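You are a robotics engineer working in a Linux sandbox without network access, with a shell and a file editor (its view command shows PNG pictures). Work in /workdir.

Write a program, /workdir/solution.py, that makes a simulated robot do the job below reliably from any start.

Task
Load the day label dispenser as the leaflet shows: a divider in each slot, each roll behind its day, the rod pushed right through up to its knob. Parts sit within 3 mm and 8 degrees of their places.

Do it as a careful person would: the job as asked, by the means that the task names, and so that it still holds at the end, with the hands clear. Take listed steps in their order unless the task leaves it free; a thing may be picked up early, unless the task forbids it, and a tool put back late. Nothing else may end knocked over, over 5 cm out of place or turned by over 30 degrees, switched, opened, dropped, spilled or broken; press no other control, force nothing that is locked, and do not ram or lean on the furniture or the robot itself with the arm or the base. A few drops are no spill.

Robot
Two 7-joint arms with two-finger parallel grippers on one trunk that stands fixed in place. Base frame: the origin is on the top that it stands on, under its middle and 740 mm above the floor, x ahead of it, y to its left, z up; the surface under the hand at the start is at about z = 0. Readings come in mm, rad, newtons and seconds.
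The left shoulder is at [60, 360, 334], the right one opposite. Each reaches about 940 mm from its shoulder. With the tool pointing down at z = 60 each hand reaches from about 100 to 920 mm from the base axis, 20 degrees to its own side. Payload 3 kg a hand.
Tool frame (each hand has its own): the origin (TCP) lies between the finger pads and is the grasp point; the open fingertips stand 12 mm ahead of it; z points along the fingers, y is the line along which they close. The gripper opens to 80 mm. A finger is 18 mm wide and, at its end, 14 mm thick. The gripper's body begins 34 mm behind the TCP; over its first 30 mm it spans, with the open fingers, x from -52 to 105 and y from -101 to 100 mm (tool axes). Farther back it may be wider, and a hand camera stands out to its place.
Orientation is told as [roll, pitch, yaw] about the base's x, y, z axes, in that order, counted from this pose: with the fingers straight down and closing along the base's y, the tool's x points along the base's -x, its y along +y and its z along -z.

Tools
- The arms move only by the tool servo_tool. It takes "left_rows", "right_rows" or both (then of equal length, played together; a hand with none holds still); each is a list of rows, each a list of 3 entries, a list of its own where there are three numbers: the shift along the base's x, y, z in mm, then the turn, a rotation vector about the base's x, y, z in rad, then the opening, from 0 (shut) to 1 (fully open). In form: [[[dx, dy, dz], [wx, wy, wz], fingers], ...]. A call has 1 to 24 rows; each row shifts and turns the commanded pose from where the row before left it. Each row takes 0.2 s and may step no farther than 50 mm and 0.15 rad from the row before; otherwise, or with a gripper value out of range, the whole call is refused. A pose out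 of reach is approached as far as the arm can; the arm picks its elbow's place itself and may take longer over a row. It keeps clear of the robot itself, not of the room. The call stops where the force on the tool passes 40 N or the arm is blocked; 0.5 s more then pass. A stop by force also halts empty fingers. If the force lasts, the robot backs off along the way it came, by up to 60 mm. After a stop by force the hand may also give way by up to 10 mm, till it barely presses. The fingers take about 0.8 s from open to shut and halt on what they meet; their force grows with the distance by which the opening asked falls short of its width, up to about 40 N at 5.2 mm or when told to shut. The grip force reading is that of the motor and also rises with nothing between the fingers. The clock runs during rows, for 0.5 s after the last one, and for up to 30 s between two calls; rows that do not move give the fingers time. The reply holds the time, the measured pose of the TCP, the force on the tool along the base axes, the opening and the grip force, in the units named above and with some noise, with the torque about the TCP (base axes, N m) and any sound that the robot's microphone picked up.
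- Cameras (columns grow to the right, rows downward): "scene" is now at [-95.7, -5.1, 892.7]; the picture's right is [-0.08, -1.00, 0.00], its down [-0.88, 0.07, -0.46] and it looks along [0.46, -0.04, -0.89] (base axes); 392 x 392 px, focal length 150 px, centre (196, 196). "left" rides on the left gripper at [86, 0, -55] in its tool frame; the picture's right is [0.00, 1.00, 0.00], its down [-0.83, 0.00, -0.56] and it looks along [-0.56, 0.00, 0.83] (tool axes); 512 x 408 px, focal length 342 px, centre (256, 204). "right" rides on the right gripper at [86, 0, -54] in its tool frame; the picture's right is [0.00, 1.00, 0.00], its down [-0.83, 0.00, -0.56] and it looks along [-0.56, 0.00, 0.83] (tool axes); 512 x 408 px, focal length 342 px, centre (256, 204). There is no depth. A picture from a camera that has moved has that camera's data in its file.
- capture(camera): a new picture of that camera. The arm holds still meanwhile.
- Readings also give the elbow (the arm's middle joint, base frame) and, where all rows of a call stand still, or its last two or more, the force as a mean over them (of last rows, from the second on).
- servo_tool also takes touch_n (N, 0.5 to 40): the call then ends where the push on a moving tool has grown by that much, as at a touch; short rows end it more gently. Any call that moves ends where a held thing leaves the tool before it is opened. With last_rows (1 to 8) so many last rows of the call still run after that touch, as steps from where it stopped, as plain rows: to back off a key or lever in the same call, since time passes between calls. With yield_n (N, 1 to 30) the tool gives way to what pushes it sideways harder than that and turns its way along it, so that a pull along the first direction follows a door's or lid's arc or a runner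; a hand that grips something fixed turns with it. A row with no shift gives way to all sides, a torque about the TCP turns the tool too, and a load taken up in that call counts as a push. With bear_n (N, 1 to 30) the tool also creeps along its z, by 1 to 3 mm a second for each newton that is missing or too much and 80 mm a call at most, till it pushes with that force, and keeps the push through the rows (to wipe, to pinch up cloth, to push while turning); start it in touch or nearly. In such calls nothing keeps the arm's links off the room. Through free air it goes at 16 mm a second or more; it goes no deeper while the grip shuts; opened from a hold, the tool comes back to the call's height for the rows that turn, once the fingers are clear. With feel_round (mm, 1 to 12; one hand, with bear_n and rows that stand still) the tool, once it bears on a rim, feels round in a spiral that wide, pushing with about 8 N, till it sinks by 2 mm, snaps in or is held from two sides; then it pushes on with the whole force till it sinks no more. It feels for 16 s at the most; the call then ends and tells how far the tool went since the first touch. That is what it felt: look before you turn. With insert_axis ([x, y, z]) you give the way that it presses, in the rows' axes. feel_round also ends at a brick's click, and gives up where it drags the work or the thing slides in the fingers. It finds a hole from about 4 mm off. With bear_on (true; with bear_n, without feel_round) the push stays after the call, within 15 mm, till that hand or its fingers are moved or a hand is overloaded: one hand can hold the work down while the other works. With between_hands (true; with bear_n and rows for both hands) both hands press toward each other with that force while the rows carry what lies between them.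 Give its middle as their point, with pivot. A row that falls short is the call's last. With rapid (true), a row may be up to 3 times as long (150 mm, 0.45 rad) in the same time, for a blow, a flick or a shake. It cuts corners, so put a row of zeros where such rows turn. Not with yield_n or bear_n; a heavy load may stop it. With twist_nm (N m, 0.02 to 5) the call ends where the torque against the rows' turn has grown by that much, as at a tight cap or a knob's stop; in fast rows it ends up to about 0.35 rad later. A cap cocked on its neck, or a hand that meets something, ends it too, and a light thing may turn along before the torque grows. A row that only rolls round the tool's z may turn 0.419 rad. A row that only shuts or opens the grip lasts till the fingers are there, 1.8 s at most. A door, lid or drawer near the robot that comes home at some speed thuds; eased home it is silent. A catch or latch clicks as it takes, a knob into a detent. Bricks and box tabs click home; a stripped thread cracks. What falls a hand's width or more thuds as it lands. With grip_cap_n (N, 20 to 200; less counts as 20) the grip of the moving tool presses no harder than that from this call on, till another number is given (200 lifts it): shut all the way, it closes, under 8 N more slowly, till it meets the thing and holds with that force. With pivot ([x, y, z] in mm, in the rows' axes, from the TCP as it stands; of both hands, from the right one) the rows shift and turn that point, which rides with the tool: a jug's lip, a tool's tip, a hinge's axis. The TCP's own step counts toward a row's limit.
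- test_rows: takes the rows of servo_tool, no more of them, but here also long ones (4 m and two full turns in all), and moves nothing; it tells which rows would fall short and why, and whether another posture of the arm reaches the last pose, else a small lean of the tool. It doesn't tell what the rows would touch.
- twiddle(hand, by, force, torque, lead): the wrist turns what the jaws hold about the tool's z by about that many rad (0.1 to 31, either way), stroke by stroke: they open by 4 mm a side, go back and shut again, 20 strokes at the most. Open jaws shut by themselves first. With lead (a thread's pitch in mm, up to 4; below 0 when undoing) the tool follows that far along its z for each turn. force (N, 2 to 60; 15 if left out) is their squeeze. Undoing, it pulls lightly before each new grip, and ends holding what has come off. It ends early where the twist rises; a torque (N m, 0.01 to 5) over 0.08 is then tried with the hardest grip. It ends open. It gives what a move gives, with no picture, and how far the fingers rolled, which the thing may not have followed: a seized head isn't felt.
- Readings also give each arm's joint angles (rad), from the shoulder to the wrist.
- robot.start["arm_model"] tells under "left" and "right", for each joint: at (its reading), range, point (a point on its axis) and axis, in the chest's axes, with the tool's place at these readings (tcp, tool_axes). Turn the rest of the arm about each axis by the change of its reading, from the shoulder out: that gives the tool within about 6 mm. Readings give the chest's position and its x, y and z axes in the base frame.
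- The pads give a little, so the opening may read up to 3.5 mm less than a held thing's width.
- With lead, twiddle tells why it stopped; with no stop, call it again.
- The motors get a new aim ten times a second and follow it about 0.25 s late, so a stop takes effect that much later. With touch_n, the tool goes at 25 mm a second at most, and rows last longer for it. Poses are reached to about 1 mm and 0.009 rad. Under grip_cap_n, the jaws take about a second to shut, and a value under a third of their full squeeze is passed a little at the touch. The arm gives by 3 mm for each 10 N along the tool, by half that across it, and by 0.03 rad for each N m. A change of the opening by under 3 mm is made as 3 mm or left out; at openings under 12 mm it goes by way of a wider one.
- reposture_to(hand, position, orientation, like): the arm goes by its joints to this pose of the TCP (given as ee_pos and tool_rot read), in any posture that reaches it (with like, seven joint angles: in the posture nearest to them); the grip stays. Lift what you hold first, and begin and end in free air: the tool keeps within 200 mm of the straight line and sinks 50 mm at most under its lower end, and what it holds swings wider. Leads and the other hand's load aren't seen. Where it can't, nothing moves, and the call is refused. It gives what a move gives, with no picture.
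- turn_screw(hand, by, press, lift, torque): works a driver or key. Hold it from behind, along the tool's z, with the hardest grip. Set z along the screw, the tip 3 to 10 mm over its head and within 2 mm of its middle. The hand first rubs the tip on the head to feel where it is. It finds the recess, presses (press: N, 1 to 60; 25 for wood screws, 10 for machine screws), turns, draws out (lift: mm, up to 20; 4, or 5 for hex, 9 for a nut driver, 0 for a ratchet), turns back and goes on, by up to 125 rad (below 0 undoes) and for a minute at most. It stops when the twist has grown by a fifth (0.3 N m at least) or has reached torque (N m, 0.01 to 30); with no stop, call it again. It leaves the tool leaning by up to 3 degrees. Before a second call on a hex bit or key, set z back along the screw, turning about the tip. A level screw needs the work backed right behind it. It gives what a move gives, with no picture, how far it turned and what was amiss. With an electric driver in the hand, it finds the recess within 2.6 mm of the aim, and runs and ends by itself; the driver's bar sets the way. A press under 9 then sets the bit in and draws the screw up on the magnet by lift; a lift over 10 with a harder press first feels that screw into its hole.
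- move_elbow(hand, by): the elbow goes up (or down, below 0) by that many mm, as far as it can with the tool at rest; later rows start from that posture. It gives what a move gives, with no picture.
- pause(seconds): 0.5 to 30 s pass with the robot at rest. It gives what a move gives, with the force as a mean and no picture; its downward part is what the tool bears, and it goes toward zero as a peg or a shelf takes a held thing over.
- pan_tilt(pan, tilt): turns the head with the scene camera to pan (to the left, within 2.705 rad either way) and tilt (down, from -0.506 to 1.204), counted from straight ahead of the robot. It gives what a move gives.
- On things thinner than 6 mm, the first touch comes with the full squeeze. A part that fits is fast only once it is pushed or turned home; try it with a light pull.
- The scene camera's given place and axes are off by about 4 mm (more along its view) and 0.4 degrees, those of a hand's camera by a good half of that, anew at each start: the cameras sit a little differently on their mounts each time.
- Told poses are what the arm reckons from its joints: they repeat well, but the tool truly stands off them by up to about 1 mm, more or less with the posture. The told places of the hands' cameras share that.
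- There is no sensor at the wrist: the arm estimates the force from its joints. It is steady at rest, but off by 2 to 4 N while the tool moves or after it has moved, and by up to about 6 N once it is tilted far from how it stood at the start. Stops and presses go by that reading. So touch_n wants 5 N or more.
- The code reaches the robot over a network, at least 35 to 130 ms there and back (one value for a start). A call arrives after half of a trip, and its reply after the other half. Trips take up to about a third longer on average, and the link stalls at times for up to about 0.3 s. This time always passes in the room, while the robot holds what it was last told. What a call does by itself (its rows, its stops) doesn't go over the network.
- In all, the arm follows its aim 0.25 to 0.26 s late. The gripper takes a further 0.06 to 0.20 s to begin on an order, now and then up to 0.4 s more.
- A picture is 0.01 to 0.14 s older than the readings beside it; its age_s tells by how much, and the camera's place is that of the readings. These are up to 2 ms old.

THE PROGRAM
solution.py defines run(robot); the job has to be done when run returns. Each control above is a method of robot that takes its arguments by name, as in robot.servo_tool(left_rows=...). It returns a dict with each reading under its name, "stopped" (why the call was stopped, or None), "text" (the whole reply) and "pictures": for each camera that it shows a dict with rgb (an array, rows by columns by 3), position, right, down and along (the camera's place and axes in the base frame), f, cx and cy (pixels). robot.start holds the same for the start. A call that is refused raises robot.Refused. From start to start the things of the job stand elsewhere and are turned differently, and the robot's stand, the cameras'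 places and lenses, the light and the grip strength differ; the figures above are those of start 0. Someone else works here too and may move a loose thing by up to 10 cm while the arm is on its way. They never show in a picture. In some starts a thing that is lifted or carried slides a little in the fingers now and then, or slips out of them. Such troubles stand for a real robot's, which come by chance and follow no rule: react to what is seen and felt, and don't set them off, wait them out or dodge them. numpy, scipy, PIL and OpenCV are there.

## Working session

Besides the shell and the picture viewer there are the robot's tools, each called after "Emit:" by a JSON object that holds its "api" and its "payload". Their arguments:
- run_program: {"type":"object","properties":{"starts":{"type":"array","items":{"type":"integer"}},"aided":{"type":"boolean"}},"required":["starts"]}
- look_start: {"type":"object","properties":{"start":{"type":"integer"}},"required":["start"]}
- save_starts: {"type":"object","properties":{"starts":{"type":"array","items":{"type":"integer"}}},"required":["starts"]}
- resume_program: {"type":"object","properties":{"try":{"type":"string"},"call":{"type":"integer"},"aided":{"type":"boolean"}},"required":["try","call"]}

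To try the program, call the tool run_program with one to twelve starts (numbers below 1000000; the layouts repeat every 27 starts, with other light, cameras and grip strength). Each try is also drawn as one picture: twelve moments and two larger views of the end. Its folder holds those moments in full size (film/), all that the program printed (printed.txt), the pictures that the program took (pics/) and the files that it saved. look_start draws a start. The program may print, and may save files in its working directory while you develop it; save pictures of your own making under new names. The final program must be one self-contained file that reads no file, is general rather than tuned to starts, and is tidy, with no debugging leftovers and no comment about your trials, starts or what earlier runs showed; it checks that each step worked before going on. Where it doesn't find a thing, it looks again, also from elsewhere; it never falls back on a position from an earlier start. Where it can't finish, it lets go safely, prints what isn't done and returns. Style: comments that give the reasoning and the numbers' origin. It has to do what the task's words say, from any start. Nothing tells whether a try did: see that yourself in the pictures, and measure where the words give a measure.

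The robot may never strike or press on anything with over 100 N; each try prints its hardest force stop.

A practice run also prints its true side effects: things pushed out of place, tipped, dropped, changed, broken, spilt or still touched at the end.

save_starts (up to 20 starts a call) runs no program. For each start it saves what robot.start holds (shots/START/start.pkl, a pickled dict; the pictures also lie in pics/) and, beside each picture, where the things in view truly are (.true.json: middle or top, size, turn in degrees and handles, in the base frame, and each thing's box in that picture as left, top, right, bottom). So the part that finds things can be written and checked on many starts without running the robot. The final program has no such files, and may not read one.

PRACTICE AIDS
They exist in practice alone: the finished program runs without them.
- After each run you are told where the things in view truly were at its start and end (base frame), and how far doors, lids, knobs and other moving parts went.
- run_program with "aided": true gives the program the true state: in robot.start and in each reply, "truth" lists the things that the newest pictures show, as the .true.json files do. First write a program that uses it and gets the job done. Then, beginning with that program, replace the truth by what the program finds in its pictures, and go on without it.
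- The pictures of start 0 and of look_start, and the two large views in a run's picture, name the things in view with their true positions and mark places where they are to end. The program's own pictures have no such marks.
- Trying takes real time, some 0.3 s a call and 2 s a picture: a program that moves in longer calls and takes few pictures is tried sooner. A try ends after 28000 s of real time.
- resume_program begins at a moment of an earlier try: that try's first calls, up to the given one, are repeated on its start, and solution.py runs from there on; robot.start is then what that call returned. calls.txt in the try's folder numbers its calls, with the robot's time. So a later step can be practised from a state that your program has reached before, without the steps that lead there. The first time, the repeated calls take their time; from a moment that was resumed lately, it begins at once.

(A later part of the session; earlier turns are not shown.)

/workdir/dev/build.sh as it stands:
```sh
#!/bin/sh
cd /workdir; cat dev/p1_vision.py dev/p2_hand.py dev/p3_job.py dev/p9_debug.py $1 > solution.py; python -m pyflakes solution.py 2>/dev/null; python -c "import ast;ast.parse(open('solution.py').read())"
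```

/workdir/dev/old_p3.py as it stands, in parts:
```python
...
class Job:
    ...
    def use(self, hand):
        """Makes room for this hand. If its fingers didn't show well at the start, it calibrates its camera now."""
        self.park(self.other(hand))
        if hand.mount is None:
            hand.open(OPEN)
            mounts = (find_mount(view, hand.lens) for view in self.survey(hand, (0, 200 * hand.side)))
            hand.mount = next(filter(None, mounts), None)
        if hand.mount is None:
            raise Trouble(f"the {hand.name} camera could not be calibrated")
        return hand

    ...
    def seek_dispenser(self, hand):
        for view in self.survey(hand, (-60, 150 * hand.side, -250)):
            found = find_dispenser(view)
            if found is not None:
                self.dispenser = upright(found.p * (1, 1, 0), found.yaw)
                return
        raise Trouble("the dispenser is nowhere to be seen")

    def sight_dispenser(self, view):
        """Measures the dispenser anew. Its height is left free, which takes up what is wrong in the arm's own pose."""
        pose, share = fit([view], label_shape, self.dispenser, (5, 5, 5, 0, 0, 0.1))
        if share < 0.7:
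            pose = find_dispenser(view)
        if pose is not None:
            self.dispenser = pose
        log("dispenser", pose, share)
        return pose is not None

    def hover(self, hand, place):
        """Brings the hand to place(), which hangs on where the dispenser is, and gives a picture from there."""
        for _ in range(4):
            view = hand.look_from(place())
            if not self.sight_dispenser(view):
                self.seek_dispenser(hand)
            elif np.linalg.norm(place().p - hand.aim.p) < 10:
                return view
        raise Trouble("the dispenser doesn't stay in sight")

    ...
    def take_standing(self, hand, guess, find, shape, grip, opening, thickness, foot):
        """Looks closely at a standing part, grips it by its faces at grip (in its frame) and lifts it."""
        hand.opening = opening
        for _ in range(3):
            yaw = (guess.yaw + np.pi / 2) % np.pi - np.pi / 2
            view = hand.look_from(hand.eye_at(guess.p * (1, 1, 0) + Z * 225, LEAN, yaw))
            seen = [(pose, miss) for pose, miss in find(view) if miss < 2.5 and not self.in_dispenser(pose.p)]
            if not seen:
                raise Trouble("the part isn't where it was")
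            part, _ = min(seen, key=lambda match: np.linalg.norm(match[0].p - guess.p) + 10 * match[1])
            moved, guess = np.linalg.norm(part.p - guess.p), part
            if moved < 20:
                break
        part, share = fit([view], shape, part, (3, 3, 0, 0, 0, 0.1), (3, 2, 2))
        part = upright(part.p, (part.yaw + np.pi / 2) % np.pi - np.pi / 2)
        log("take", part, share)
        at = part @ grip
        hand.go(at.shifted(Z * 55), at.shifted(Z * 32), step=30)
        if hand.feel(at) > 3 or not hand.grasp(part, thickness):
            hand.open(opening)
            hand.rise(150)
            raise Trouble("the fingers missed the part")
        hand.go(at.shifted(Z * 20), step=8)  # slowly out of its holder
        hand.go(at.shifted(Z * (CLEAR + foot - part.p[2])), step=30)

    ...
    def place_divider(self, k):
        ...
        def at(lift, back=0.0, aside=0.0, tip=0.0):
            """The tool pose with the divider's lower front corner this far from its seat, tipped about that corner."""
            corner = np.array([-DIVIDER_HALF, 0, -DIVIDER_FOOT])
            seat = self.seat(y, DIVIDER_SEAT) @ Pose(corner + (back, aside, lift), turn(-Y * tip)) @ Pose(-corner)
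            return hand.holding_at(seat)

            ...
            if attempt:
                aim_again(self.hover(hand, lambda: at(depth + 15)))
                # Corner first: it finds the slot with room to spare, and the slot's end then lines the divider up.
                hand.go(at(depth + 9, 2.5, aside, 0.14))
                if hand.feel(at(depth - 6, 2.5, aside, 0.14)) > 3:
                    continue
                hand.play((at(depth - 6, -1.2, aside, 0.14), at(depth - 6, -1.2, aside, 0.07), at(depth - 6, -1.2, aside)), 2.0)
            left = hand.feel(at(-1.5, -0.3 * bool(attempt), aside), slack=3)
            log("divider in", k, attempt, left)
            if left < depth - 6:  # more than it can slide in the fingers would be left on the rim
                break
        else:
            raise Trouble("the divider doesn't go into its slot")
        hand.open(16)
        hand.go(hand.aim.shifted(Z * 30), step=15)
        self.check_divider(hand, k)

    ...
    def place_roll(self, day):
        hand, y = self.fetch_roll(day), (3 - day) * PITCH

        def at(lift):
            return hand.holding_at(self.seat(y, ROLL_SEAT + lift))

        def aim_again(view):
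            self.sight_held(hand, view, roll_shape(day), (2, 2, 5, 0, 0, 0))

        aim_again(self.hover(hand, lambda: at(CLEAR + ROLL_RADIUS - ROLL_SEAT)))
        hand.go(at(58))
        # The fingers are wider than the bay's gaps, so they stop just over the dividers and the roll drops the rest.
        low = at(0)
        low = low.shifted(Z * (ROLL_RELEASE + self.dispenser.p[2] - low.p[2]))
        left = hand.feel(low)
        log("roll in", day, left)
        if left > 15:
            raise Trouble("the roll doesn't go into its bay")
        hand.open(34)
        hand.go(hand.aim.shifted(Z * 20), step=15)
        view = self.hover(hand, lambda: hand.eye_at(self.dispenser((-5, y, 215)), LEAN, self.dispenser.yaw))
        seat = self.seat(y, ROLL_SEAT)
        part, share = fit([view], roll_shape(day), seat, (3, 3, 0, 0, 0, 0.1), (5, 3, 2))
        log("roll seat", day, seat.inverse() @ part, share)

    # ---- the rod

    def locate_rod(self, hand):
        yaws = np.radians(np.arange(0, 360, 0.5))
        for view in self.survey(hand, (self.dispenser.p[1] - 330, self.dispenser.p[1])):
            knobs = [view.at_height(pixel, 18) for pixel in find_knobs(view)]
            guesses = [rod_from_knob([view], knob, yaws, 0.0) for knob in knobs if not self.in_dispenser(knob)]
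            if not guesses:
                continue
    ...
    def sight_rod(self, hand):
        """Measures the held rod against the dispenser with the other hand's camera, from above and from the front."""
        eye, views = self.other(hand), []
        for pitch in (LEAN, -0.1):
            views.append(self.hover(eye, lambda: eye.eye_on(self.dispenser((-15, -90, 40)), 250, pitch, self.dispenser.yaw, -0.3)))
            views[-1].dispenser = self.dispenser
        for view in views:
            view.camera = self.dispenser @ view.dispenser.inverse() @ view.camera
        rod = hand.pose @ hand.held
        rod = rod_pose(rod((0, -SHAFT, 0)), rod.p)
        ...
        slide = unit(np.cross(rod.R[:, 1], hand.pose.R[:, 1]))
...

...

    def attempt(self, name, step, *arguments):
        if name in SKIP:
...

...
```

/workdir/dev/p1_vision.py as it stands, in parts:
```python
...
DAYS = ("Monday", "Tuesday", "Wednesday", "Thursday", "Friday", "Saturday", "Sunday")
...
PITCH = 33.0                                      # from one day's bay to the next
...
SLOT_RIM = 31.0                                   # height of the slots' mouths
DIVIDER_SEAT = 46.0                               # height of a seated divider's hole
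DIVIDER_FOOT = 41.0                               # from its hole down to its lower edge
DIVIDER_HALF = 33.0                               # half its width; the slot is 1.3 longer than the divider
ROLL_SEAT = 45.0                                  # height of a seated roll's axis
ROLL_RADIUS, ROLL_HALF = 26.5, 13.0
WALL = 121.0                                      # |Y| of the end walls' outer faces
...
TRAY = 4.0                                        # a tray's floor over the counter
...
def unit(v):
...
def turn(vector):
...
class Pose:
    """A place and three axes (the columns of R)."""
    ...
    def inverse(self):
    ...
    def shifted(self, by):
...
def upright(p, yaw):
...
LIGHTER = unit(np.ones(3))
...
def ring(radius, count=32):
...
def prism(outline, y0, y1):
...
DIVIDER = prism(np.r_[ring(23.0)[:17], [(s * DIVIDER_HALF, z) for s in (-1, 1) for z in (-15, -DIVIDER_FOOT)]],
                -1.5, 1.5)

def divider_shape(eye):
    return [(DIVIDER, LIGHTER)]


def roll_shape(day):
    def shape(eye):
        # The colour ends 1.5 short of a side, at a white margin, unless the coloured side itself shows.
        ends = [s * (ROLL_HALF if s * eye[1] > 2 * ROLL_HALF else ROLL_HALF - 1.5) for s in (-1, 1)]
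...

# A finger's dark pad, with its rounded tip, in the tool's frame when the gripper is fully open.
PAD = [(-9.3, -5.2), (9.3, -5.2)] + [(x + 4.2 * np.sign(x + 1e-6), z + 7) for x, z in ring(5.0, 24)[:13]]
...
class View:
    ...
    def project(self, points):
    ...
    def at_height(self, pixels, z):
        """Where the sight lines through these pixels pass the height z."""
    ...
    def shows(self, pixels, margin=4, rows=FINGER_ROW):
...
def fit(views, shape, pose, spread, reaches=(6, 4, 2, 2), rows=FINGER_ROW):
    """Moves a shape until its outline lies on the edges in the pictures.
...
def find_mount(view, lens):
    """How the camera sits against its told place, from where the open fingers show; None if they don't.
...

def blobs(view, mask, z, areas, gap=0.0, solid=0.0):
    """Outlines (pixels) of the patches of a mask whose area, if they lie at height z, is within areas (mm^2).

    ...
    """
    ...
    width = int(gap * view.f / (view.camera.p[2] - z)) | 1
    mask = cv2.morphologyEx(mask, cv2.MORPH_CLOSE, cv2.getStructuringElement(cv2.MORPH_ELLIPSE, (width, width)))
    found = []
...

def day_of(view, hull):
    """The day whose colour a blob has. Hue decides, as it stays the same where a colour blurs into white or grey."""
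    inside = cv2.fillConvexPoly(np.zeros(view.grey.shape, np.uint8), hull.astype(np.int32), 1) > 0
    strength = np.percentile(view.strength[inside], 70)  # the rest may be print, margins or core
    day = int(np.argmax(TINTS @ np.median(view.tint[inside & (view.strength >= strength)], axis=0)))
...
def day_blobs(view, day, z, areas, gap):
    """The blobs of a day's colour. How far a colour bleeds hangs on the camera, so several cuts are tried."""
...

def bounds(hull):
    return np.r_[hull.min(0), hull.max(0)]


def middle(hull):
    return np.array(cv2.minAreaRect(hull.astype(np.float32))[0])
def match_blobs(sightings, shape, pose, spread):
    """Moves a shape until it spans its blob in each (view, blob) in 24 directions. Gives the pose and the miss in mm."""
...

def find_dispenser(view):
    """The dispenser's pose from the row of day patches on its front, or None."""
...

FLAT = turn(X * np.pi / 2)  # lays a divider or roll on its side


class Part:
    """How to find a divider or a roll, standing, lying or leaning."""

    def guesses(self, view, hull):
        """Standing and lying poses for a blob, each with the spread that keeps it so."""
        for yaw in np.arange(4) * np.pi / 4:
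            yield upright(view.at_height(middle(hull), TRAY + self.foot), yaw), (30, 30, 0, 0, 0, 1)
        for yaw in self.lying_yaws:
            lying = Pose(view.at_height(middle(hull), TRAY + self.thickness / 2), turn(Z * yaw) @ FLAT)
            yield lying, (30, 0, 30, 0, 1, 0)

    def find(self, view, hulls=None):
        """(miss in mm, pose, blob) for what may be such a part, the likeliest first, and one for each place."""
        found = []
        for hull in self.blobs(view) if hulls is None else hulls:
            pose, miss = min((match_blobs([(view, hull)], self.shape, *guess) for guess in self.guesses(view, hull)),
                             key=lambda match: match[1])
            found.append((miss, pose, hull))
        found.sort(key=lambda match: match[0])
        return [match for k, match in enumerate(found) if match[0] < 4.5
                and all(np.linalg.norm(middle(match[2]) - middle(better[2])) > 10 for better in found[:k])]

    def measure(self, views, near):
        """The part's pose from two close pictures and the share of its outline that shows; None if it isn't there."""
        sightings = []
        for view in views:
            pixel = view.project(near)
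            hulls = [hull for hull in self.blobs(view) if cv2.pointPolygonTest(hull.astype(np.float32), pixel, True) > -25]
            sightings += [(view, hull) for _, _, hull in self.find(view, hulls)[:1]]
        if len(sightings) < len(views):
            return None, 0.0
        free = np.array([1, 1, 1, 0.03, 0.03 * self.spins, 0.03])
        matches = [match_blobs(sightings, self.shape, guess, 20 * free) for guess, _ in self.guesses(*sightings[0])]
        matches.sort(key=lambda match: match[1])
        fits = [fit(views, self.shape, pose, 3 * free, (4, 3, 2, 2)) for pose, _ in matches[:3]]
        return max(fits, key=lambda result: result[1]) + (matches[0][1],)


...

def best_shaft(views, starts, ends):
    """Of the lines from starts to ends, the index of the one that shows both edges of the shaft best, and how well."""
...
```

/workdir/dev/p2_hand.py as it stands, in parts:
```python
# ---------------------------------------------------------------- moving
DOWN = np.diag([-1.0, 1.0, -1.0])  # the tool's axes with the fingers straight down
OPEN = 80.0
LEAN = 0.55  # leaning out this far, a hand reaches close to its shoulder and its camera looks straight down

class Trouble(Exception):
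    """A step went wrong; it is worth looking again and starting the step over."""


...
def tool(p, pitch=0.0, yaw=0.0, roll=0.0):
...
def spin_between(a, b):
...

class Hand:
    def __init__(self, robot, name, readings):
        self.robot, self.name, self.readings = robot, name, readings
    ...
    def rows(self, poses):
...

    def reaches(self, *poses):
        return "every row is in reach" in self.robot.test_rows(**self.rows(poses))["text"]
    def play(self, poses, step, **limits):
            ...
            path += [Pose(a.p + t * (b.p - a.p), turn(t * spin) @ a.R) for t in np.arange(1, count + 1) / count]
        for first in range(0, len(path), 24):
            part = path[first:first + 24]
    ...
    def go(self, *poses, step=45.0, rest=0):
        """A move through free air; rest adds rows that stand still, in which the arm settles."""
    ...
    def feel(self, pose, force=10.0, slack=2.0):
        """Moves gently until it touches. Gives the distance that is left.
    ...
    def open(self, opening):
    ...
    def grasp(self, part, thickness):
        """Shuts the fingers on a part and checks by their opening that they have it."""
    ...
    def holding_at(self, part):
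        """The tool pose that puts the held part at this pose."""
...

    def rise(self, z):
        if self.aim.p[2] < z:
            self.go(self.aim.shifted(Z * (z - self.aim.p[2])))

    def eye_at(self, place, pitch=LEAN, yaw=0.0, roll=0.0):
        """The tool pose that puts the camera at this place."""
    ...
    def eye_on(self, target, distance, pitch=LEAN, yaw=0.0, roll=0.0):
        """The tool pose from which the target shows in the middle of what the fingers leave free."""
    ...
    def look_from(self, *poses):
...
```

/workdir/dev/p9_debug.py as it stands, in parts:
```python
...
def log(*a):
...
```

View /tmp/a.png

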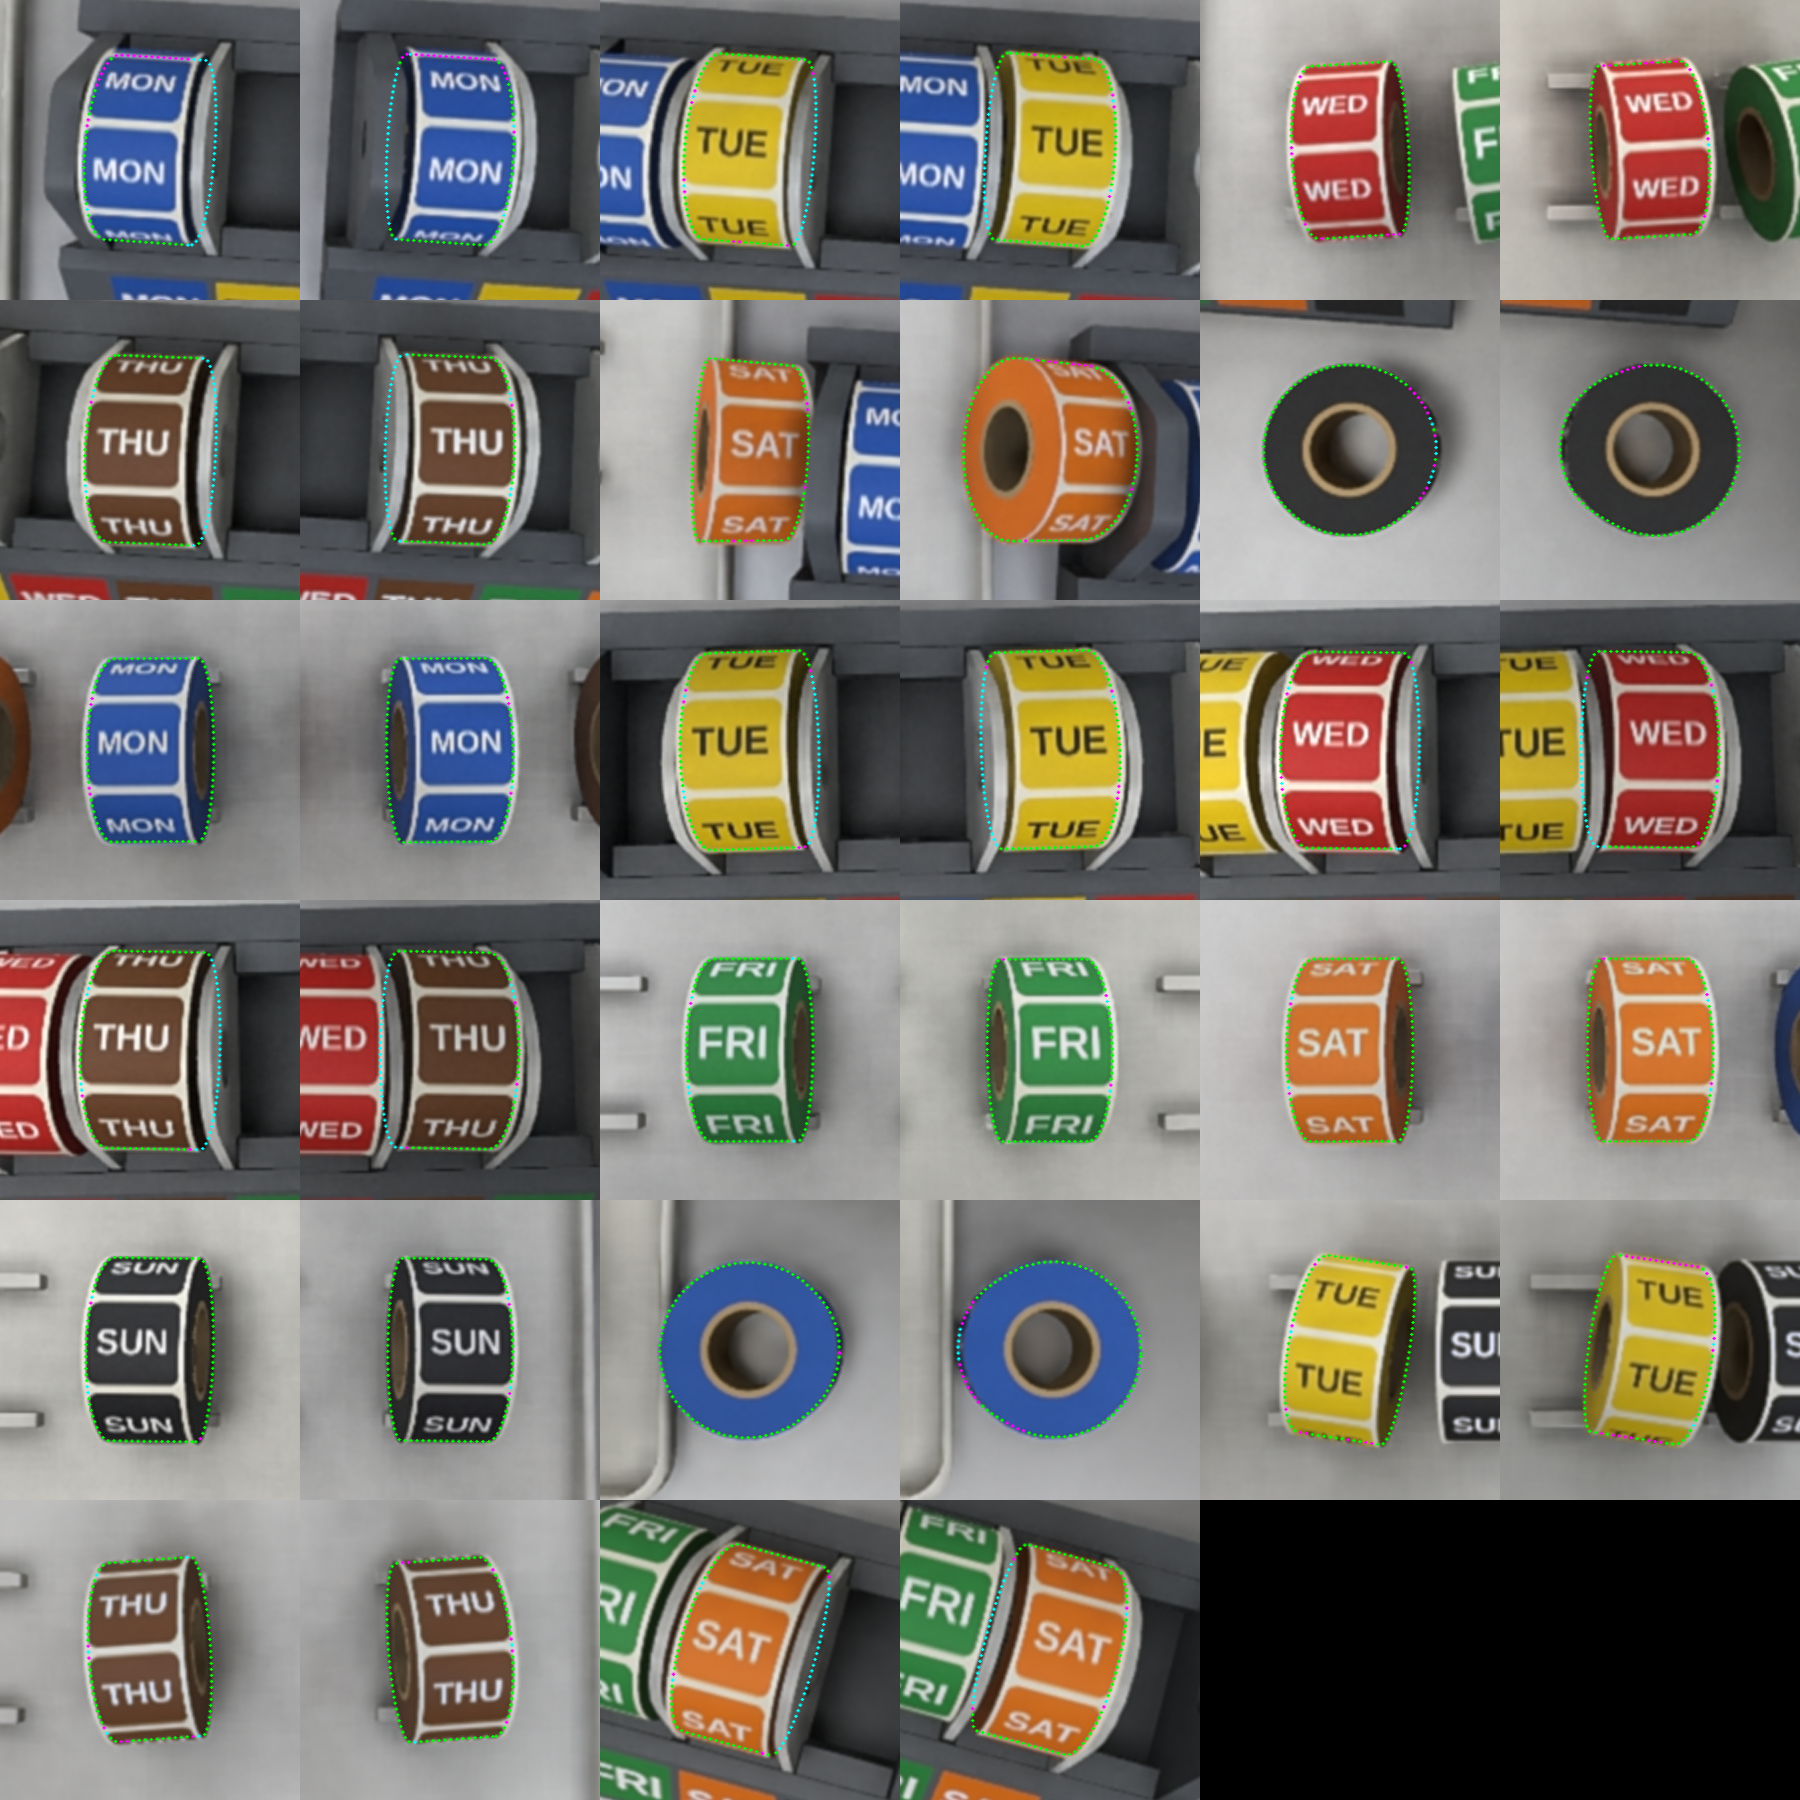

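```bash
cd /workdir/dev; python - <<'EOF'
s=open('p1_vision.py').read()
a=s.index('FLAT = turn'); b=s.index('def best_shaft')
s=s[:a]+'''FLAT = turn(X * np.pi / 2)      # lays a divider or roll on its side
FLIP = Pose(R=turn(Z * np.pi))  # swaps its two like faces


class Part:
    """How to find a divider or a roll, be it standing, lying or leaning."""

    def guesses(self, view, hull):
        """Standing and lying poses for a blob, each with the spread that keeps it so."""
        for yaw in np.arange(4) * np.pi / 4:
            yield upright(view.at_height(middle(hull), TRAY + self.foot), yaw), (30, 30, 0, 0, 0, 1)
        for yaw in self.lying_yaws:
            lying = Pose(view.at_height(middle(hull), TRAY + self.thickness / 2), turn(Z * yaw) @ FLAT)
            yield lying, (30, 0, 30, 0, 1, 0)

    def find(self, view, hulls=None):
        """(miss in mm, pose, blob) for what may be such a part: the likeliest first, and one for each place."""
        found = []
        for hull in self.blobs(view) if hulls is None else hulls:
            pose, miss = min((match_blobs([(view, hull)], self.shape, *guess) for guess in self.guesses(view, hull)),
                             key=lambda match: match[1])
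            found.append((miss, pose, hull))
        found.sort(key=lambda match: match[0])
        return [match for k, match in enumerate(found)
                if all(np.linalg.norm(middle(match[2]) - middle(better[2])) > 10 for better in found[:k])]

    def measure(self, views, near):
        """The pose of the part near a point, from two close pictures, and the share of its outline that shows."""
        sightings = []
        for view in views:
            hulls = [hull for hull in self.blobs(view)
                     if cv2.pointPolygonTest(hull.astype(np.float32), view.project(near), True) > -25]
            sightings += [(view, hull) for _, _, hull in self.find(view, hulls)[:1]]
        if len(sightings) < len(views):
            return None, 0.0
        spread = np.array([1, 1, 1, 0.03, 0.03 * (self.spins == 1), 0.03])
        matches = [match_blobs(sightings, self.shape, guess, 20 * spread) for guess, _ in self.guesses(*sightings[0])]
        matches.sort(key=lambda match: match[1])
        pose, share = max((fit(views, self.shape, guess, 3 * spread, (4, 3, 2, 2)) for guess, _ in matches[:3]),
                          key=lambda result: result[1])
        # What stands or lies within a few degrees of square most likely does so exactly.
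        axis = pose.R[:, 1]
        if abs(axis[2]) < 0.07 and (self.spins > 1 or pose.R[2, 2] > 0.997):
            square = fit(views, self.shape, upright(pose.p, pose.yaw), (3, 3, 3, 0, 0, 0.1), (3, 2, 2))
        elif abs(axis[2]) > 0.99:
            level = Pose(pose.p, turn(np.cross(axis, Z * np.sign(axis[2]))) @ pose.R)
            square = fit(views, self.shape, level, spread * (3, 3, 3, 0, 3, 0), (3, 2, 2))
        else:
            return pose, share
        return square if square[1] > share - 0.08 else (pose, share)


class Divider(Part):
    name, thickness, foot, across = "divider", 3.0, DIVIDER_FOOT, 2 * DIVIDER_HALF
    spins, lying_yaws = 1, np.arange(6) * np.pi / 3
    corners, shape = DIVIDER, staticmethod(divider_shape)

    def blobs(self, view):
        # Their tray shows at 40 to 75 and their shaded side at 100 or more. On the counter they are
        # only some 20 lighter, so there a divider is sought as a smooth patch with an edge all round.
        masks = [view.grey > level for level in (85, 110, 140, 185)]
        smooth = cv2.GaussianBlur(view.grey, (0, 0), 1.0)
        slope = np.hypot(*np.gradient(smooth))
        for level in (1.0, 1.5, 2.5, 4.0):
            _, patches = cv2.connectedComponents(cv2.erode(((slope < level) & (smooth > 100)).astype(np.uint8), None))
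            masks += [cv2.dilate((patches == k).astype(np.uint8), disc(7))  # the edge itself is given back
                      for k in 1 + np.flatnonzero(np.bincount(patches.ravel())[1:] > 400)]
        return [hull for mask in masks for hull in blobs(view, mask, 25, (100, 4800), solid=0.7)]


class Roll(Part):
    thickness, foot, across = 2 * ROLL_HALF, ROLL_RADIUS, 2 * ROLL_RADIUS
    spins, lying_yaws = 24, (0.0,)
    corners = prism(ring(ROLL_RADIUS), -ROLL_HALF, ROLL_HALF)

    def __init__(self, day):
        self.day, self.name, self.shape = day, f"{DAYS[day]} roll", roll_shape(day)

    def blobs(self, view):
        hulls = day_blobs(view, self.day, 35, (600, 3800), gap=7)
        if self.day == 6:  # an empty bay is as black, but has no light print or core in its middle
            hulls = [hull for hull in hulls
                     if np.mean(view.grey[filled(view, 0.65 * hull + 0.35 * middle(hull))] > 110) > 0.03]
        return hulls


'''+s[b:]
s=s.replace('''def blobs(view, mask''','''def disc(width):
    return cv2.getStructuringElement(cv2.MORPH_ELLIPSE, (width, width))


def filled(view, hull):
    return cv2.fillConvexPoly(np.zeros(view.grey.shape, np.uint8), hull.astype(np.int32), 1) > 0


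def blobs(view, mask''',1)
s=s.replace("cv2.MORPH_CLOSE, cv2.getStructuringElement(cv2.MORPH_ELLIPSE, (width, width)))","cv2.MORPH_CLOSE, disc(width))")
s=s.replace("    inside = cv2.fillConvexPoly(np.zeros(view.grey.shape, np.uint8), hull.astype(np.int32), 1) > 0\n","    inside = filled(view, hull)\n")
s=s.replace('''def bounds(hull):
    return np.r_[hull.min(0), hull.max(0)]


''','')
s=s.replace('''def divider_shape(eye):
    return [(DIVIDER, LIGHTER)]
''','''def divider_shape(eye):
    return [(DIVIDER, LIGHTER)]


def seated_divider_shape(eye):
    return [(DIVIDER[DIVIDER[:, 2] > -DIVIDER_FOOT], LIGHTER)]  # its foot is hidden in the slot
''')
s=s.replace('''# A finger's dark pad''','''
# The dispenser as an obstacle: its base and its two end walls.
DISPENSER = [prism([(-62, 0), (-62, 12), (-41, SLOT_RIM), (45, SLOT_RIM), (45, 0)], -130, 130)] + [
    prism([(s * x, z) for s in (-1, 1) for x, z in ((36, SLOT_RIM), (22, 56), (10, 66))], side * 114, side * WALL)
    for side in (-1, 1)]

# A finger's dark pad''')
open('p1_vision.py','w').write(s)

s=open('p2_hand.py').read()
s=s.replace('''class Hand:
''','''def skin(corners):
    """Points some 5 mm apart on the surface of a convex body."""
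    spans = [np.linspace(low, high, int((high - low) / 5) + 2) for low, high in zip(corners.min(0), corners.max(0))]
    points = np.stack(np.meshgrid(*spans), -1).reshape(-1, 3)
    planes = ConvexHull(corners).equations
    outside = (points @ planes[:, :3].T + planes[:, 3]).max(1)
    return np.r_[corners, points[(outside < 0.1) & (outside > -4)]]


def clearance(pose, opening, points):
    """How many mm a hand at this pose stays clear of the points and of the counter with its trays."""
    # Boxes in the tool's frame, each from one corner to the other: palm, body, camera and wrist; then the fingers.
    body = [((-20, -101, -50), (20, 101, -34)), ((-32, -101, -105), (32, 101, -50)),
            ((32, -22, -88), (110, 22, -45)), ((-52, -52, -200), (52, 52, -105))]
    fingers = [((-9, side * opening / 2, back), (9, side * (opening / 2 + thickness), front)) for side in (-1, 1)
               for thickness, back, front in ((14, -8, 12), (21, -20, -8), (27, -34, -20))]
    boxes = np.array(body + fingers)
    centres, halves = boxes.mean(1), np.abs(boxes[:, 1] - boxes[:, 0]) / 2
    gaps = (np.abs(pose.inverse()(points)[:, None] - centres) - halves).max(2)
    heights = pose(centres)[:, 2] - halves @ np.abs(pose.R[2])
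    # The body has to stay over the trays' rims; the fingertips may come down on the counter, as they go by feel.
    return min(gaps.min(initial=np.inf), heights[:len(body)].min() - 20, heights[len(body):].min() + 8)


class Hand:
''')
a=s.index('    def reaches('); b=s.index('        for first in range(0, len(path), 24):')
s=s[:a]+'''    def heading(self, pose):
        """The pose as place, lean (a rotation vector) and yaw. The yaw is counted within the wrist's range,
        whose middle lies 45 degrees inward of the direction in which the arm points."""
        axis = np.cross(-Z, pose.R[:, 2])
        lean = unit(axis) * np.arctan2(np.linalg.norm(axis), -pose.R[2, 2])
        centre = np.arctan2(*(pose.p - self.shoulder)[1::-1]) - self.side * np.pi / 4
        yaw = centre + (Pose(R=turn(-lean) @ pose.R).yaw - centre + np.pi) % (2 * np.pi) - np.pi
        return np.r_[pose.p, lean, yaw]

    def path(self, poses, step, angle):
        """Steps of at most step mm and angle rad through the poses, turning the way round that the wrist can."""
        path, start = [], self.heading(self.aim)
        for pose in poses:
            change = self.heading(pose) - start
            if abs(change[6]) > 5.8:  # more than the wrist's whole range: a small turn across the count's seam
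                change[6] -= np.sign(change[6]) * 2 * np.pi
            count = int(max(np.linalg.norm(change[:3]) / step, (np.linalg.norm(change[3:6]) + abs(change[6])) / angle)) + 1
            for mark in start + np.arange(1, count + 1)[:, None] / count * change:
                path.append(Pose(mark[:3], turn(mark[3:6]) @ turn(Z * mark[6]) @ DOWN))
            start = mark
        return path

    def reaches(self, *poses):
        try:
            return "every row is in reach" in self.robot.test_rows(**self.rows(self.path(poses, 1000, 1.0)))["text"]
        except self.robot.Refused:
            return False

    def play(self, poses, step, **limits):
        """Moves through the poses in rows of at most step mm. Tells whether it got to the last."""
        path = self.path(poses, step, 0.14)
'''+s[b:]
s=s.replace('''    def rise(self, z):
        if self.aim.p[2] < z:
            self.go(self.aim.shifted(Z * (z - self.aim.p[2])))
''','''    def above(self, pose, z=TRAVEL):
        """The pose raised to a height, and moved outward if the wrist would come within 295 of the shoulder's axis."""
        outward = (pose((0, 0, -210)) - self.shoulder) * (1, 1, 0)
        return pose.shifted(Z * max(z - pose.p[2], 0) + unit(outward) * np.clip(295 - np.linalg.norm(outward), 0, 50))

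    def rise(self, z=TRAVEL):
        if self.aim.p[2] < z - 5:
            self.go(self.aim.shifted(Z * min(z - self.aim.p[2], 40)), self.above(self.aim, z), step=30)
''')
s=s.replace('''

class Trouble''','''TRAVEL = 135.0  # from this height a carried part passes 10 over the highest thing on the counter, a seated roll


class Trouble''',1)
s=s.replace('''straight down
TRAVEL''','''straight down
TRAVEL''')
open('p2_hand.py','w').write(s)
EOF
sed -n 1,16p p2_hand.py
cat > p3_job.py <<'EOF'


# ---------------------------------------------------------------- grips
class Grip:
    """A way to hold a part: the tool's pose in the part's frame, the width held and the opening to come with."""

    def __init__(self, kind, pose, width, opening, cost):
        self.kind, self.pose, self.width, self.opening, self.cost = kind, pose, width, opening, cost


END_ON = np.c_[-Z, X, -Y]  # the fingers along a part's axis, the camera on the side of its foot

# By its faces a divider is held between hole and top, and a roll on the wall between core and rim.
# By its tread a roll can be set right down in its bay. A part that lies flat can only be taken
# end-on, and the other hand then takes it over by its faces.
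DIVIDER_GRIPS = [Grip("faces", tool((0, 0, 12), LEAN), 3, 16, 0), Grip("faces", tool((0, 0, 12), 0.3), 3, 16, 0),
                 Grip("faces", tool((0, 0, 12), 0.0), 3, 16, 1),
                 Grip("end-on", Pose((0, 8, -28), END_ON), 2 * DIVIDER_HALF, OPEN, 4)]
ROLL_GRIPS = [Grip("faces", tool((0, 0, 24)), 2 * ROLL_HALF, 42, 0),
              Grip("tread", tool((0, 0, 5), 0.0, np.pi / 2), 2 * ROLL_RADIUS, 68, 1.5),
              Grip("tread", tool((0, 0, 0), 0.35, np.pi / 2) @ Pose((0, 0, -6)), 2 * ROLL_RADIUS, 68, 2.5),
              Grip("end-on", Pose((0, 9, 0), END_ON), 2 * ROLL_RADIUS, 68, 4)]
ROD_GRIP = 172.0  # from the tip: far enough to feed the rod in past its centre of mass, which is at 141
ROD_GAP = 18.0


def grips_on(part, pose):
    """(grip, the part's pose as that grip has it) for all grips from above, the handiest first."""
    if part.spins > 1:
        top = unit(Z + 0.001 * X - pose.R[:, 1] * (pose.R[:, 1] @ (Z + 0.001 * X)))
        pose = Pose(pose.p, np.c_[np.cross(pose.R[:, 1], top), pose.R[:, 1], top])
    turned = [pose @ Pose(R=turn(Y * spin)) for spin in np.arange(part.spins) * 2 * np.pi / part.spins]
    options = [(grip, alike) for grip in (ROLL_GRIPS if part.spins > 1 else DIVIDER_GRIPS)
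               for alike in turned + [each @ FLIP for each in turned] if (alike @ grip.pose).R[2, 2] < -0.55]
    usual = tool((0, 0, 0), LEAN)
    return sorted(options, key=lambda o: o[0].cost + np.linalg.norm(spin_between(o[1] @ o[0].pose, usual)))


def way_out(pose):
    """The steepest way up on which open fingers slide past what is between them."""
    closing = pose.R[:, 1]
    return unit(Z - closing * closing[2])


# ---------------------------------------------------------------- the job
class Job:
    def __init__(self, robot):
        readings = dict(robot.start)
        self.robot = robot
        self.hands = self.left, self.right = [Hand(robot, name, readings) for name in ("left", "right")]
        self.hand = self.right  # the one that is at work
        self.dispenser = None
        self.divider, self.rolls = Divider(), [Roll(day) for day in range(7)]
        self.slots, self.bays, self.rod_home = [False] * 6, [False] * 7, False
        self.in_doubt = False  # something went wrong, so a part may be anywhere
        self.failed_grips = []

    # ---- getting about and finding the dispenser

    def other(self, hand):
        return self.left if hand is self.right else self.right

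    def park(self, hand):
        place = tool((400, 470 * hand.side, 300), 0.45)
        if np.linalg.norm(hand.aim.p - place.p) > 5:
            hand.rise(150)
            hand.go(place)

    def use(self, hand):
        """Makes room for this hand. If its fingers didn't show well at the start, it calibrates its camera now."""
        self.park(self.other(hand))
        self.hand = hand
        for x in (320, 260, 390):
            if hand.mount is None:
                hand.open(OPEN)
                hand.mount = find_mount(hand.look_from(hand.eye_at((x, (x - 200) * hand.side, 430), 0.45)), hand.lens)
        if hand.mount is None:
            raise Trouble(f"the {hand.name} camera could not be calibrated")
        return hand

    def survey(self, ys):
        """Pictures from high up, each of about 340 x 640 of the counter: its middle strip, the near, the far, and again."""
        for x, z, pitch, aside in ((320, 430, 0.45, 0), (300, 400, 0.75, 60), (400, 400, 0.35, -60), (280, 380, 0.4, -90)):
            for y in ys:
                hand = self.hand
                if hand.held is None and abs(y) > 150:
                    hand = self.use(self.left if y > 0 else self.right)
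                hand.rise(150)
                place = hand.eye_at((x, y + aside, z), pitch)
                if hand.reaches(place):
                    yield hand.look_from(place)

    def seek_dispenser(self):
        for view in self.survey((-60, 140, -140)):
            found = find_dispenser(view)
            if found is not None:
                self.dispenser = upright(found.p * (1, 1, 0), found.yaw)
                return
        raise Trouble("the dispenser is nowhere to be seen")

    def sight_dispenser(self, view):
        """Measures the dispenser anew. Its height is left free, which takes up what is wrong in the arm's own pose."""
        pose, share = fit([view], label_shape, self.dispenser, (5, 5, 5, 0, 0, 0.1))
        if share < 0.7:
            pose = find_dispenser(view)
        if pose is not None:
            self.dispenser = view.dispenser = pose
        log("dispenser", pose, share)
        return pose is not None

    def hover(self, hand, place):
        """Brings the hand to place(), which hangs on where the dispenser is, and gives a picture from there."""
        for _ in range(4):
            view = hand.look_from(place())
            if not self.sight_dispenser(view):
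                self.seek_dispenser()
            elif np.linalg.norm(place().p - hand.aim.p) < 10:
                return view
        raise Trouble("the dispenser doesn't stay in sight")

    def look_down(self, y):
        """A close picture of the dispenser from over this place on the rod's line."""
        hand = self.hand
        return self.hover(hand, lambda: hand.eye_at(self.dispenser((-8, y, 215)), LEAN, self.dispenser.yaw))

    def align(self, views):
        """Makes pictures agree on where the dispenser is, which takes out the arm's own errors between them."""
        for view in views:
            view.camera = self.dispenser @ view.dispenser.inverse() @ view.camera
            view.dispenser = self.dispenser
        return views

    def slot(self, k):
        return self.dispenser @ Pose((0, (2.5 - k) * PITCH, DIVIDER_SEAT))

    def bay(self, day):
        return self.dispenser @ Pose((0, (3 - day) * PITCH, ROLL_SEAT))

    def on_dispenser(self, point):
        return (np.abs(self.dispenser.inverse()(point)[:2] - (-9, 0)) < (58, 135)).all()

    def loaded(self):
        """(part, pose) of all that is in its place."""
        return ([(self.divider, self.slot(k)) for k in range(6) if self.slots[k]]
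                + [(roll, self.bay(roll.day)) for roll in self.rolls if self.bays[roll.day]])

    # ---- taking dividers and rolls

    def obstacles(self, view, target):
        """Points on all that a hand could hit near the target: the dispenser, its load and the loose parts in the view."""
        loose = [self.divider] * (not all(self.slots)) + [roll for roll in self.rolls if not self.bays[roll.day]]
        parts = self.loaded() + [(part, pose) for part in loose for miss, pose, _ in part.find(view)
                                 if miss < 2 and not self.on_dispenser(pose.p)
                                 and np.linalg.norm(view.at_height(view.project(pose.p), target[2]) - target) > 20]
        points = np.concatenate([self.dispenser(skin(piece)) for piece in DISPENSER]
                                + [pose(skin(part.corners)) for part, pose in parts])
        return points[np.linalg.norm(points - target, axis=1) < 200]

    def inspect(self, hand, part, near):
        """The pose of the part near a point, by a close look from either side; None if there is none."""
        hand.rise()
        for pitch in (LEAN, 0.9, 0.25):
            eye = hand.eye_on(np.r_[near[:2], 30], 205, pitch)
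            if hand.reaches(eye.shifted(Y * 45), eye.shifted(Y * -45)):
                pose, share = part.measure([hand.look_from(eye.shifted(Y * side)) for side in (45, -45)], near)
                log("inspect", part.name, pose, share)
                # The dispenser hides up to a third of a part that is in it.
                return pose if pose and -5 < pose.p[2] < 110 and share > (0.45 if self.on_dispenser(pose.p) else 0.6) else None
        return None

    def fetch(self, part, home):
        """Finds a part that isn't in its place yet and takes it. home is how far left of the dispenser its tray is."""
        def is_loaded(point):
            return any(other is part and np.linalg.norm((pose.p - point)[:2]) < 12 for other, pose in self.loaded())

        dismissed = []
        zones = (0, home, -home) if self.in_doubt else (home, 0, -home)
        for count, view in enumerate(self.survey([self.dispenser.p[1] + zone for zone in zones])):
            seen = [(miss, pose) for miss, pose, _ in part.find(view) if miss < (3.0 if count < 3 else 4.5)]
            # What has fallen on the dispenser is in the way, and what stands is in the way of what lies.
            seen.sort(key=lambda match: match[0] - 3 * (self.in_doubt and self.on_dispenser(match[1].p))
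                      + 1.5 * (part is self.divider and match[1].R[2, 2] < 0.5))
            for _, guess in seen:
                if is_loaded(guess.p) or any(np.linalg.norm(guess.p - place) < 15 for place in dismissed):
                    continue
                first = self.left if guess.p[1] > self.dispenser.p[1] + 130 else self.right
                first = self.hand if abs(guess.p[1] - self.dispenser.p[1]) < 130 else first
                for hand in (first, self.other(first)):
                    pose = self.inspect(self.use(hand), part, guess.p)
                    if pose is None or is_loaded(pose.p):
                        dismissed.append(guess.p)
                        break
                    if self.take(hand, part, pose, self.obstacles(view, pose.p)):
                        return
                else:
                    raise Trouble(f"no hand can get at the {part.name}")
        raise Trouble(f"the {part.name} is nowhere to be seen")

    def take(self, hand, part, pose, obstacles):
        """Grips the part in the handiest way that is clear and in reach, and lifts it. False if there is no such way."""
        options = [(grip, alike, alike @ grip.pose) for grip, alike in grips_on(part, pose)]
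        options = [(grip, alike, at) for grip, alike, at in options if not any(
            np.linalg.norm(at.p - failed.p) < 15 and np.linalg.norm(spin_between(at, failed)) < 0.2
            for failed in self.failed_grips)]
        for low, high in ((3, np.inf), (-1, 3)):  # a tight way is still worth a try, as the hand goes by feel
            for grip, alike, at in options:
                out = way_out(at)
                gap = min(clearance(at.shifted(out * back), grip.opening, obstacles) for back in (0, 15, 35))
                approach = [hand.above(at.shifted(out * 55)), at.shifted(out * 55), at.shifted(out * 32)]
                if low < gap <= high and hand.reaches(*approach, at):
                    log("take", hand.name, grip.kind, at, gap)
                    self.pick_up(hand, grip, alike, approach)
                    if grip.kind == "end-on":
                        self.hand_over(hand, part)
                    return True
        return False

    def pick_up(self, hand, grip, pose, approach):
        at = pose @ grip.pose
        hand.opening = grip.opening
        hand.go(*approach, step=30)
        left = hand.feel(at)
        log("felt", left)
        # End-on, the fingertips are meant to come down on whatever the part lies on.
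        if left > (7 if grip.kind == "end-on" else 3) or not hand.grasp(pose, grip.width):
            self.failed_grips.append(at)
            hand.open(grip.opening)
            hand.go(*approach[::-1], step=30)
            raise Trouble("the fingers missed the part")
        hand.grip = grip
        hand.go(at.shifted(way_out(at) * 20), step=8)  # slowly out of its holder
        hand.go(*approach[1::-1], step=30)

    def sight_held(self, hand, view, shape, spread):
        """Measures how the part sits in the fingers."""
        part, share = fit([view], shape, view.tool @ hand.held, spread, (8, 5, 3, 2, 2), rows=np.inf)
        log("held", (view.tool @ hand.held).inverse() @ part, share)
        if share > 0.5:
            hand.held = view.tool.inverse() @ part

    def hand_over(self, giver, part):
        """Passes a part that is held end-on to the other hand. They meet as a V, at right angles to each other."""
        taker = self.other(giver)
        grip = DIVIDER_GRIPS[1] if part is self.divider else ROLL_GRIPS[0]
        giver.rise(175)
        view = giver.look_from(tool((360, 0, 175), -np.pi / 4, -giver.side * np.pi / 2))
        self.sight_held(giver, view, part.shape, (1, 2, 4, 0.05, 0.02 * (part.spins == 1), 0.02))
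        pose = view.tool @ giver.held
        pose = pose if pose.R[0, 0] > 0 else pose @ FLIP  # the taker's camera toward the robot
        taker.open(OPEN)
        view = taker.look_from((pose @ grip.pose).shifted(pose.R[:, 2] * 60))
        seen, share = fit([view], part.shape, pose, (2, 3, 0, 0.03, 0, 0.03), (8, 5, 3, 2, 2), rows=np.inf)
        log("hand over", pose.inverse() @ seen, share)
        pose = seen if share > 0.4 else pose
        at = pose @ grip.pose
        taker.opening = grip.width + 14
        taker.go(at.shifted(pose.R[:, 2] * 30), step=10)
        if taker.feel(at) > 3 or not taker.grasp(pose, grip.width):
            taker.open(grip.opening)
            taker.go(at.shifted(pose.R[:, 2] * 100))
            self.park(taker)
            raise Trouble("the other hand missed the part")
        taker.grip, self.hand = grip, taker
        giver.open(OPEN)
        giver.go(giver.aim @ Pose((0, 0, -60)), step=20)
        self.use(taker)

    # ---- dividers

    def insert_divider(self, hand, k):
        depth = SLOT_RIM + DIVIDER_FOOT - DIVIDER_SEAT

        def at(lift, back=0.0, aside=0.0, tip=0.0):
            """The tool pose with the divider's lower front corner this far from its seat, tipped about that corner."""
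            corner = np.array([-DIVIDER_HALF, 0, -DIVIDER_FOOT])
            return hand.holding_at(self.slot(k) @ Pose(corner + (back, aside, lift), turn(-Y * tip)) @ Pose(-corner))

        def aim_from(lift):
            self.sight_held(hand, self.hover(hand, lambda: at(lift)), divider_shape, (2, 2, 0, 0, 0, 0.02))

        aim_from(depth + 51)  # its foot passes 10 over the end wall and the other dividers
        for attempt, aside in enumerate((0, 0, 0.9, -0.9, 0, 1.8, -1.8)):
            hand.go(at(depth + 15), step=20)
            if attempt:
                aim_from(depth + 15)
                # Corner first: it finds the slot with room to spare, and the slot's end then lines the divider up.
                hand.go(at(depth + 9, 2.5, aside, 0.14))
                if hand.feel(at(depth - 6, 2.5, aside, 0.14)) > 3:
                    continue
                hand.play([at(depth - 6, -1.2, aside, tip) for tip in (0.14, 0.07, 0.0)], 2.0)
            left = hand.feel(at(-1.5, -0.3 * bool(attempt), aside), slack=3)
            log("divider in", k, attempt, left)
            if left < depth - 6:  # more than it can slide in the fingers would be left on the rim
                hand.open(16)
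                hand.go(hand.aim.shifted(Z * 30), step=15)
                return
        raise Trouble("the divider doesn't go into its slot")

    def check_slots(self, slots):
        """Notes which of these slots hold a divider. Seen from both sides, its lean can't pass for its height."""
        first, last = ((2.5 - k) * PITCH for k in (slots[0], slots[-1]))
        ys = np.linspace(min(first + 70, 140), max(last - 70, -110), 2 + len(slots) // 3)
        views = self.align([self.look_down(y) for y in ys])
        for k in slots:
            near = [view for view, y in zip(views, ys) if abs(y - (2.5 - k) * PITCH) < 110]
            pose, share = fit(near, seated_divider_shape, self.slot(k), (2, 1, 4, 0.03, 0.03, 0), (6, 4, 3, 2))
            off = self.slot(k).inverse() @ pose
            log("slot", k, off, share)
            self.slots[k] = share > 0.45 and np.linalg.norm(off.p) < 2.5

    def load_divider(self):
        """Fills the first empty slot."""
        if self.hand.held is None and self.in_doubt:
            self.check_slots([k for k in range(6) if not self.slots[k]])
        if not all(self.slots):
            if self.hand.held is None:
                self.fetch(self.divider, -260)
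            k = self.slots.index(False)
            self.insert_divider(self.hand, k)
            self.check_slots([k])
            if not self.slots[k]:
                raise Trouble("the divider doesn't sit in its slot")

    # ---- rolls

    def insert_roll(self, hand, roll):
        by_faces = hand.grip.kind == "faces"
        side = FLIP if not by_faces and hand is self.left else Pose()  # across the bay, the camera is outward

        def at(lift):
            return hand.holding_at(self.bay(roll.day) @ Pose(Z * lift, turn(Y * pitch)) @ side)

        for pitch in (0.1, 0.3, 0.5) if by_faces else (0.0, 0.12):
            if hand.reaches(at(65), at(10)):
                break
        view = self.hover(hand, lambda: at(65))  # it passes 12 over the other rolls
        self.sight_held(hand, view, roll.shape, (2, 2, 5, 0, 0, 0) if by_faces else (1, 3, 4, 0.05, 0, 0))
        hand.go(at(56))
        # On its faces the fingers are wider than the bay, so they stop just over the dividers and it drops the rest.
        low = at(0).shifted(Z * (81 + self.dispenser.p[2] - at(0).p[2])) if by_faces else at(0)
        left = hand.feel(low)
        log("roll in", roll.day, pitch, left)
        if left > (10 if by_faces else 20):
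            raise Trouble("the roll doesn't go into its bay")
        hand.open(hand.grip.width + 8)
        hand.go(hand.aim.shifted(Z * (20 if by_faces else 45)), step=15)

    def check_bay(self, roll):
        """Notes whether the roll is in its bay, and gives its pose in the bay's frame."""
        view = self.look_down((3 - roll.day) * PITCH)
        pose, share = fit([view], roll.shape, self.bay(roll.day), (3, 3, 0, 0, 0, 0.1), (6, 3, 2))
        off = self.bay(roll.day).inverse() @ pose
        log("bay", roll.day, off, share)
        self.bays[roll.day] = share > 0.55 and np.linalg.norm(off.p) < 5
        return off

    def centre_roll(self, roll, off):
        """A roll has some 2.5 of play each way. Shutting the fingers on its tread sets it in the middle."""
        for hand in (self.hand, self.other(self.hand)):
            self.use(hand)
            grip = tool((0, 0, 5), 0.0, -hand.side * np.pi / 2)
            if hand.reaches(*(self.bay(roll.day).shifted(Z * lift) @ grip for lift in (70, 0))):
                break
        at = self.bay(roll.day) @ Pose((0, off.p[1], 0)) @ grip
        hand.opening = 66
        hand.go(at.shifted(Z * 70), at.shifted(Z * 35))
        if hand.feel(at) < 3:
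            hand.open(0.0)
            hand.play([self.bay(roll.day) @ grip], 1.0)
            hand.open(62)
        hand.go(at.shifted(Z * 45), step=15)
        hand.rise()

    def load_roll(self, roll):
        if self.hand.held is None and self.in_doubt:
            self.check_bay(roll)
        if not self.bays[roll.day]:
            if self.hand.held is None:
                self.fetch(roll, 290)
            self.insert_roll(self.hand, roll)
        self.settle_roll(roll)

    def settle_roll(self, roll):
        for tries_left in (2, 1, 0):
            off = self.check_bay(roll)
            if not self.bays[roll.day]:
                raise Trouble("the roll doesn't sit in its bay")
            if np.linalg.norm(off.p) < 2.0 and abs(off.yaw) < 0.08 or not tries_left:
                return
            self.centre_roll(roll, off)

EOF
python - <<'EOF'
s=open('/workdir/dev/old_p3.py').read()
a=s.index('    # ---- the rod'); b=s.index('    def attempt(')
r=s[a:b].replace("self.survey(hand, (","self.survey((").replace("self.in_dispenser","self.on_dispenser")
r=r.replace("            views[-1].dispenser = self.dispenser\n        for view in views:\n            view.camera = self.dispenser @ view.dispenser.inverse() @ view.camera\n","        self.align(views)\n")
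r+='''    # ---- the whole job

    def attempt(self, step, *arguments):
        """Runs a step, and again after any trouble; each step begins by looking at how things stand."""
        for _ in range(6):
            try:
                step(*arguments)
                self.in_doubt, self.failed_grips = False, []
                return
            except (Trouble, self.robot.Refused) as trouble:
                print(f"Trying again: {trouble}")
                log("TROUBLE", trouble)
                self.in_doubt = True
                for hand in self.hands:
                    hand.play([hand.above(hand.aim)], 20)
        raise Trouble("a step failed six times over")

    def do(self):
        for hand in self.hands:
            hand.rise(350)  # over the leaflet, beside which they start
        self.use(self.right)
        self.attempt(self.seek_dispenser)
        while not all(self.slots):
            self.attempt(self.load_divider)
        for roll in self.rolls:
            if not self.bays[roll.day]:
                self.attempt(self.load_roll, roll)
        self.attempt(self.place_rod)
        for hand in self.hands:
            self.park(hand)


def run(robot):
    job = Job(robot)
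    try:
        job.do()
    except Trouble as trouble:
        print("Not done:", trouble)
'''
open('/workdir/dev/p3_job.py','a').write(r)
EOF
sh build.sh; cd ..; python -c "import solution" ; rm -f log.txt
```

```text
# ---------------------------------------------------------------- moving
DOWN = np.diag([-1.0, 1.0, -1.0])  # the tool's axes with the fingers straight down
OPEN = 80.0
LEAN = 0.55  # leaning out this far, a hand reaches close to its shoulder and its camera looks straight down
TRAVEL = 135.0  # from this height a carried part passes 10 over the highest thing on the counter, a seated roll


class Trouble(Exception):
    """A step went wrong; it is worth looking again and starting the step over."""


class Slipped(Trouble):
    pass
```

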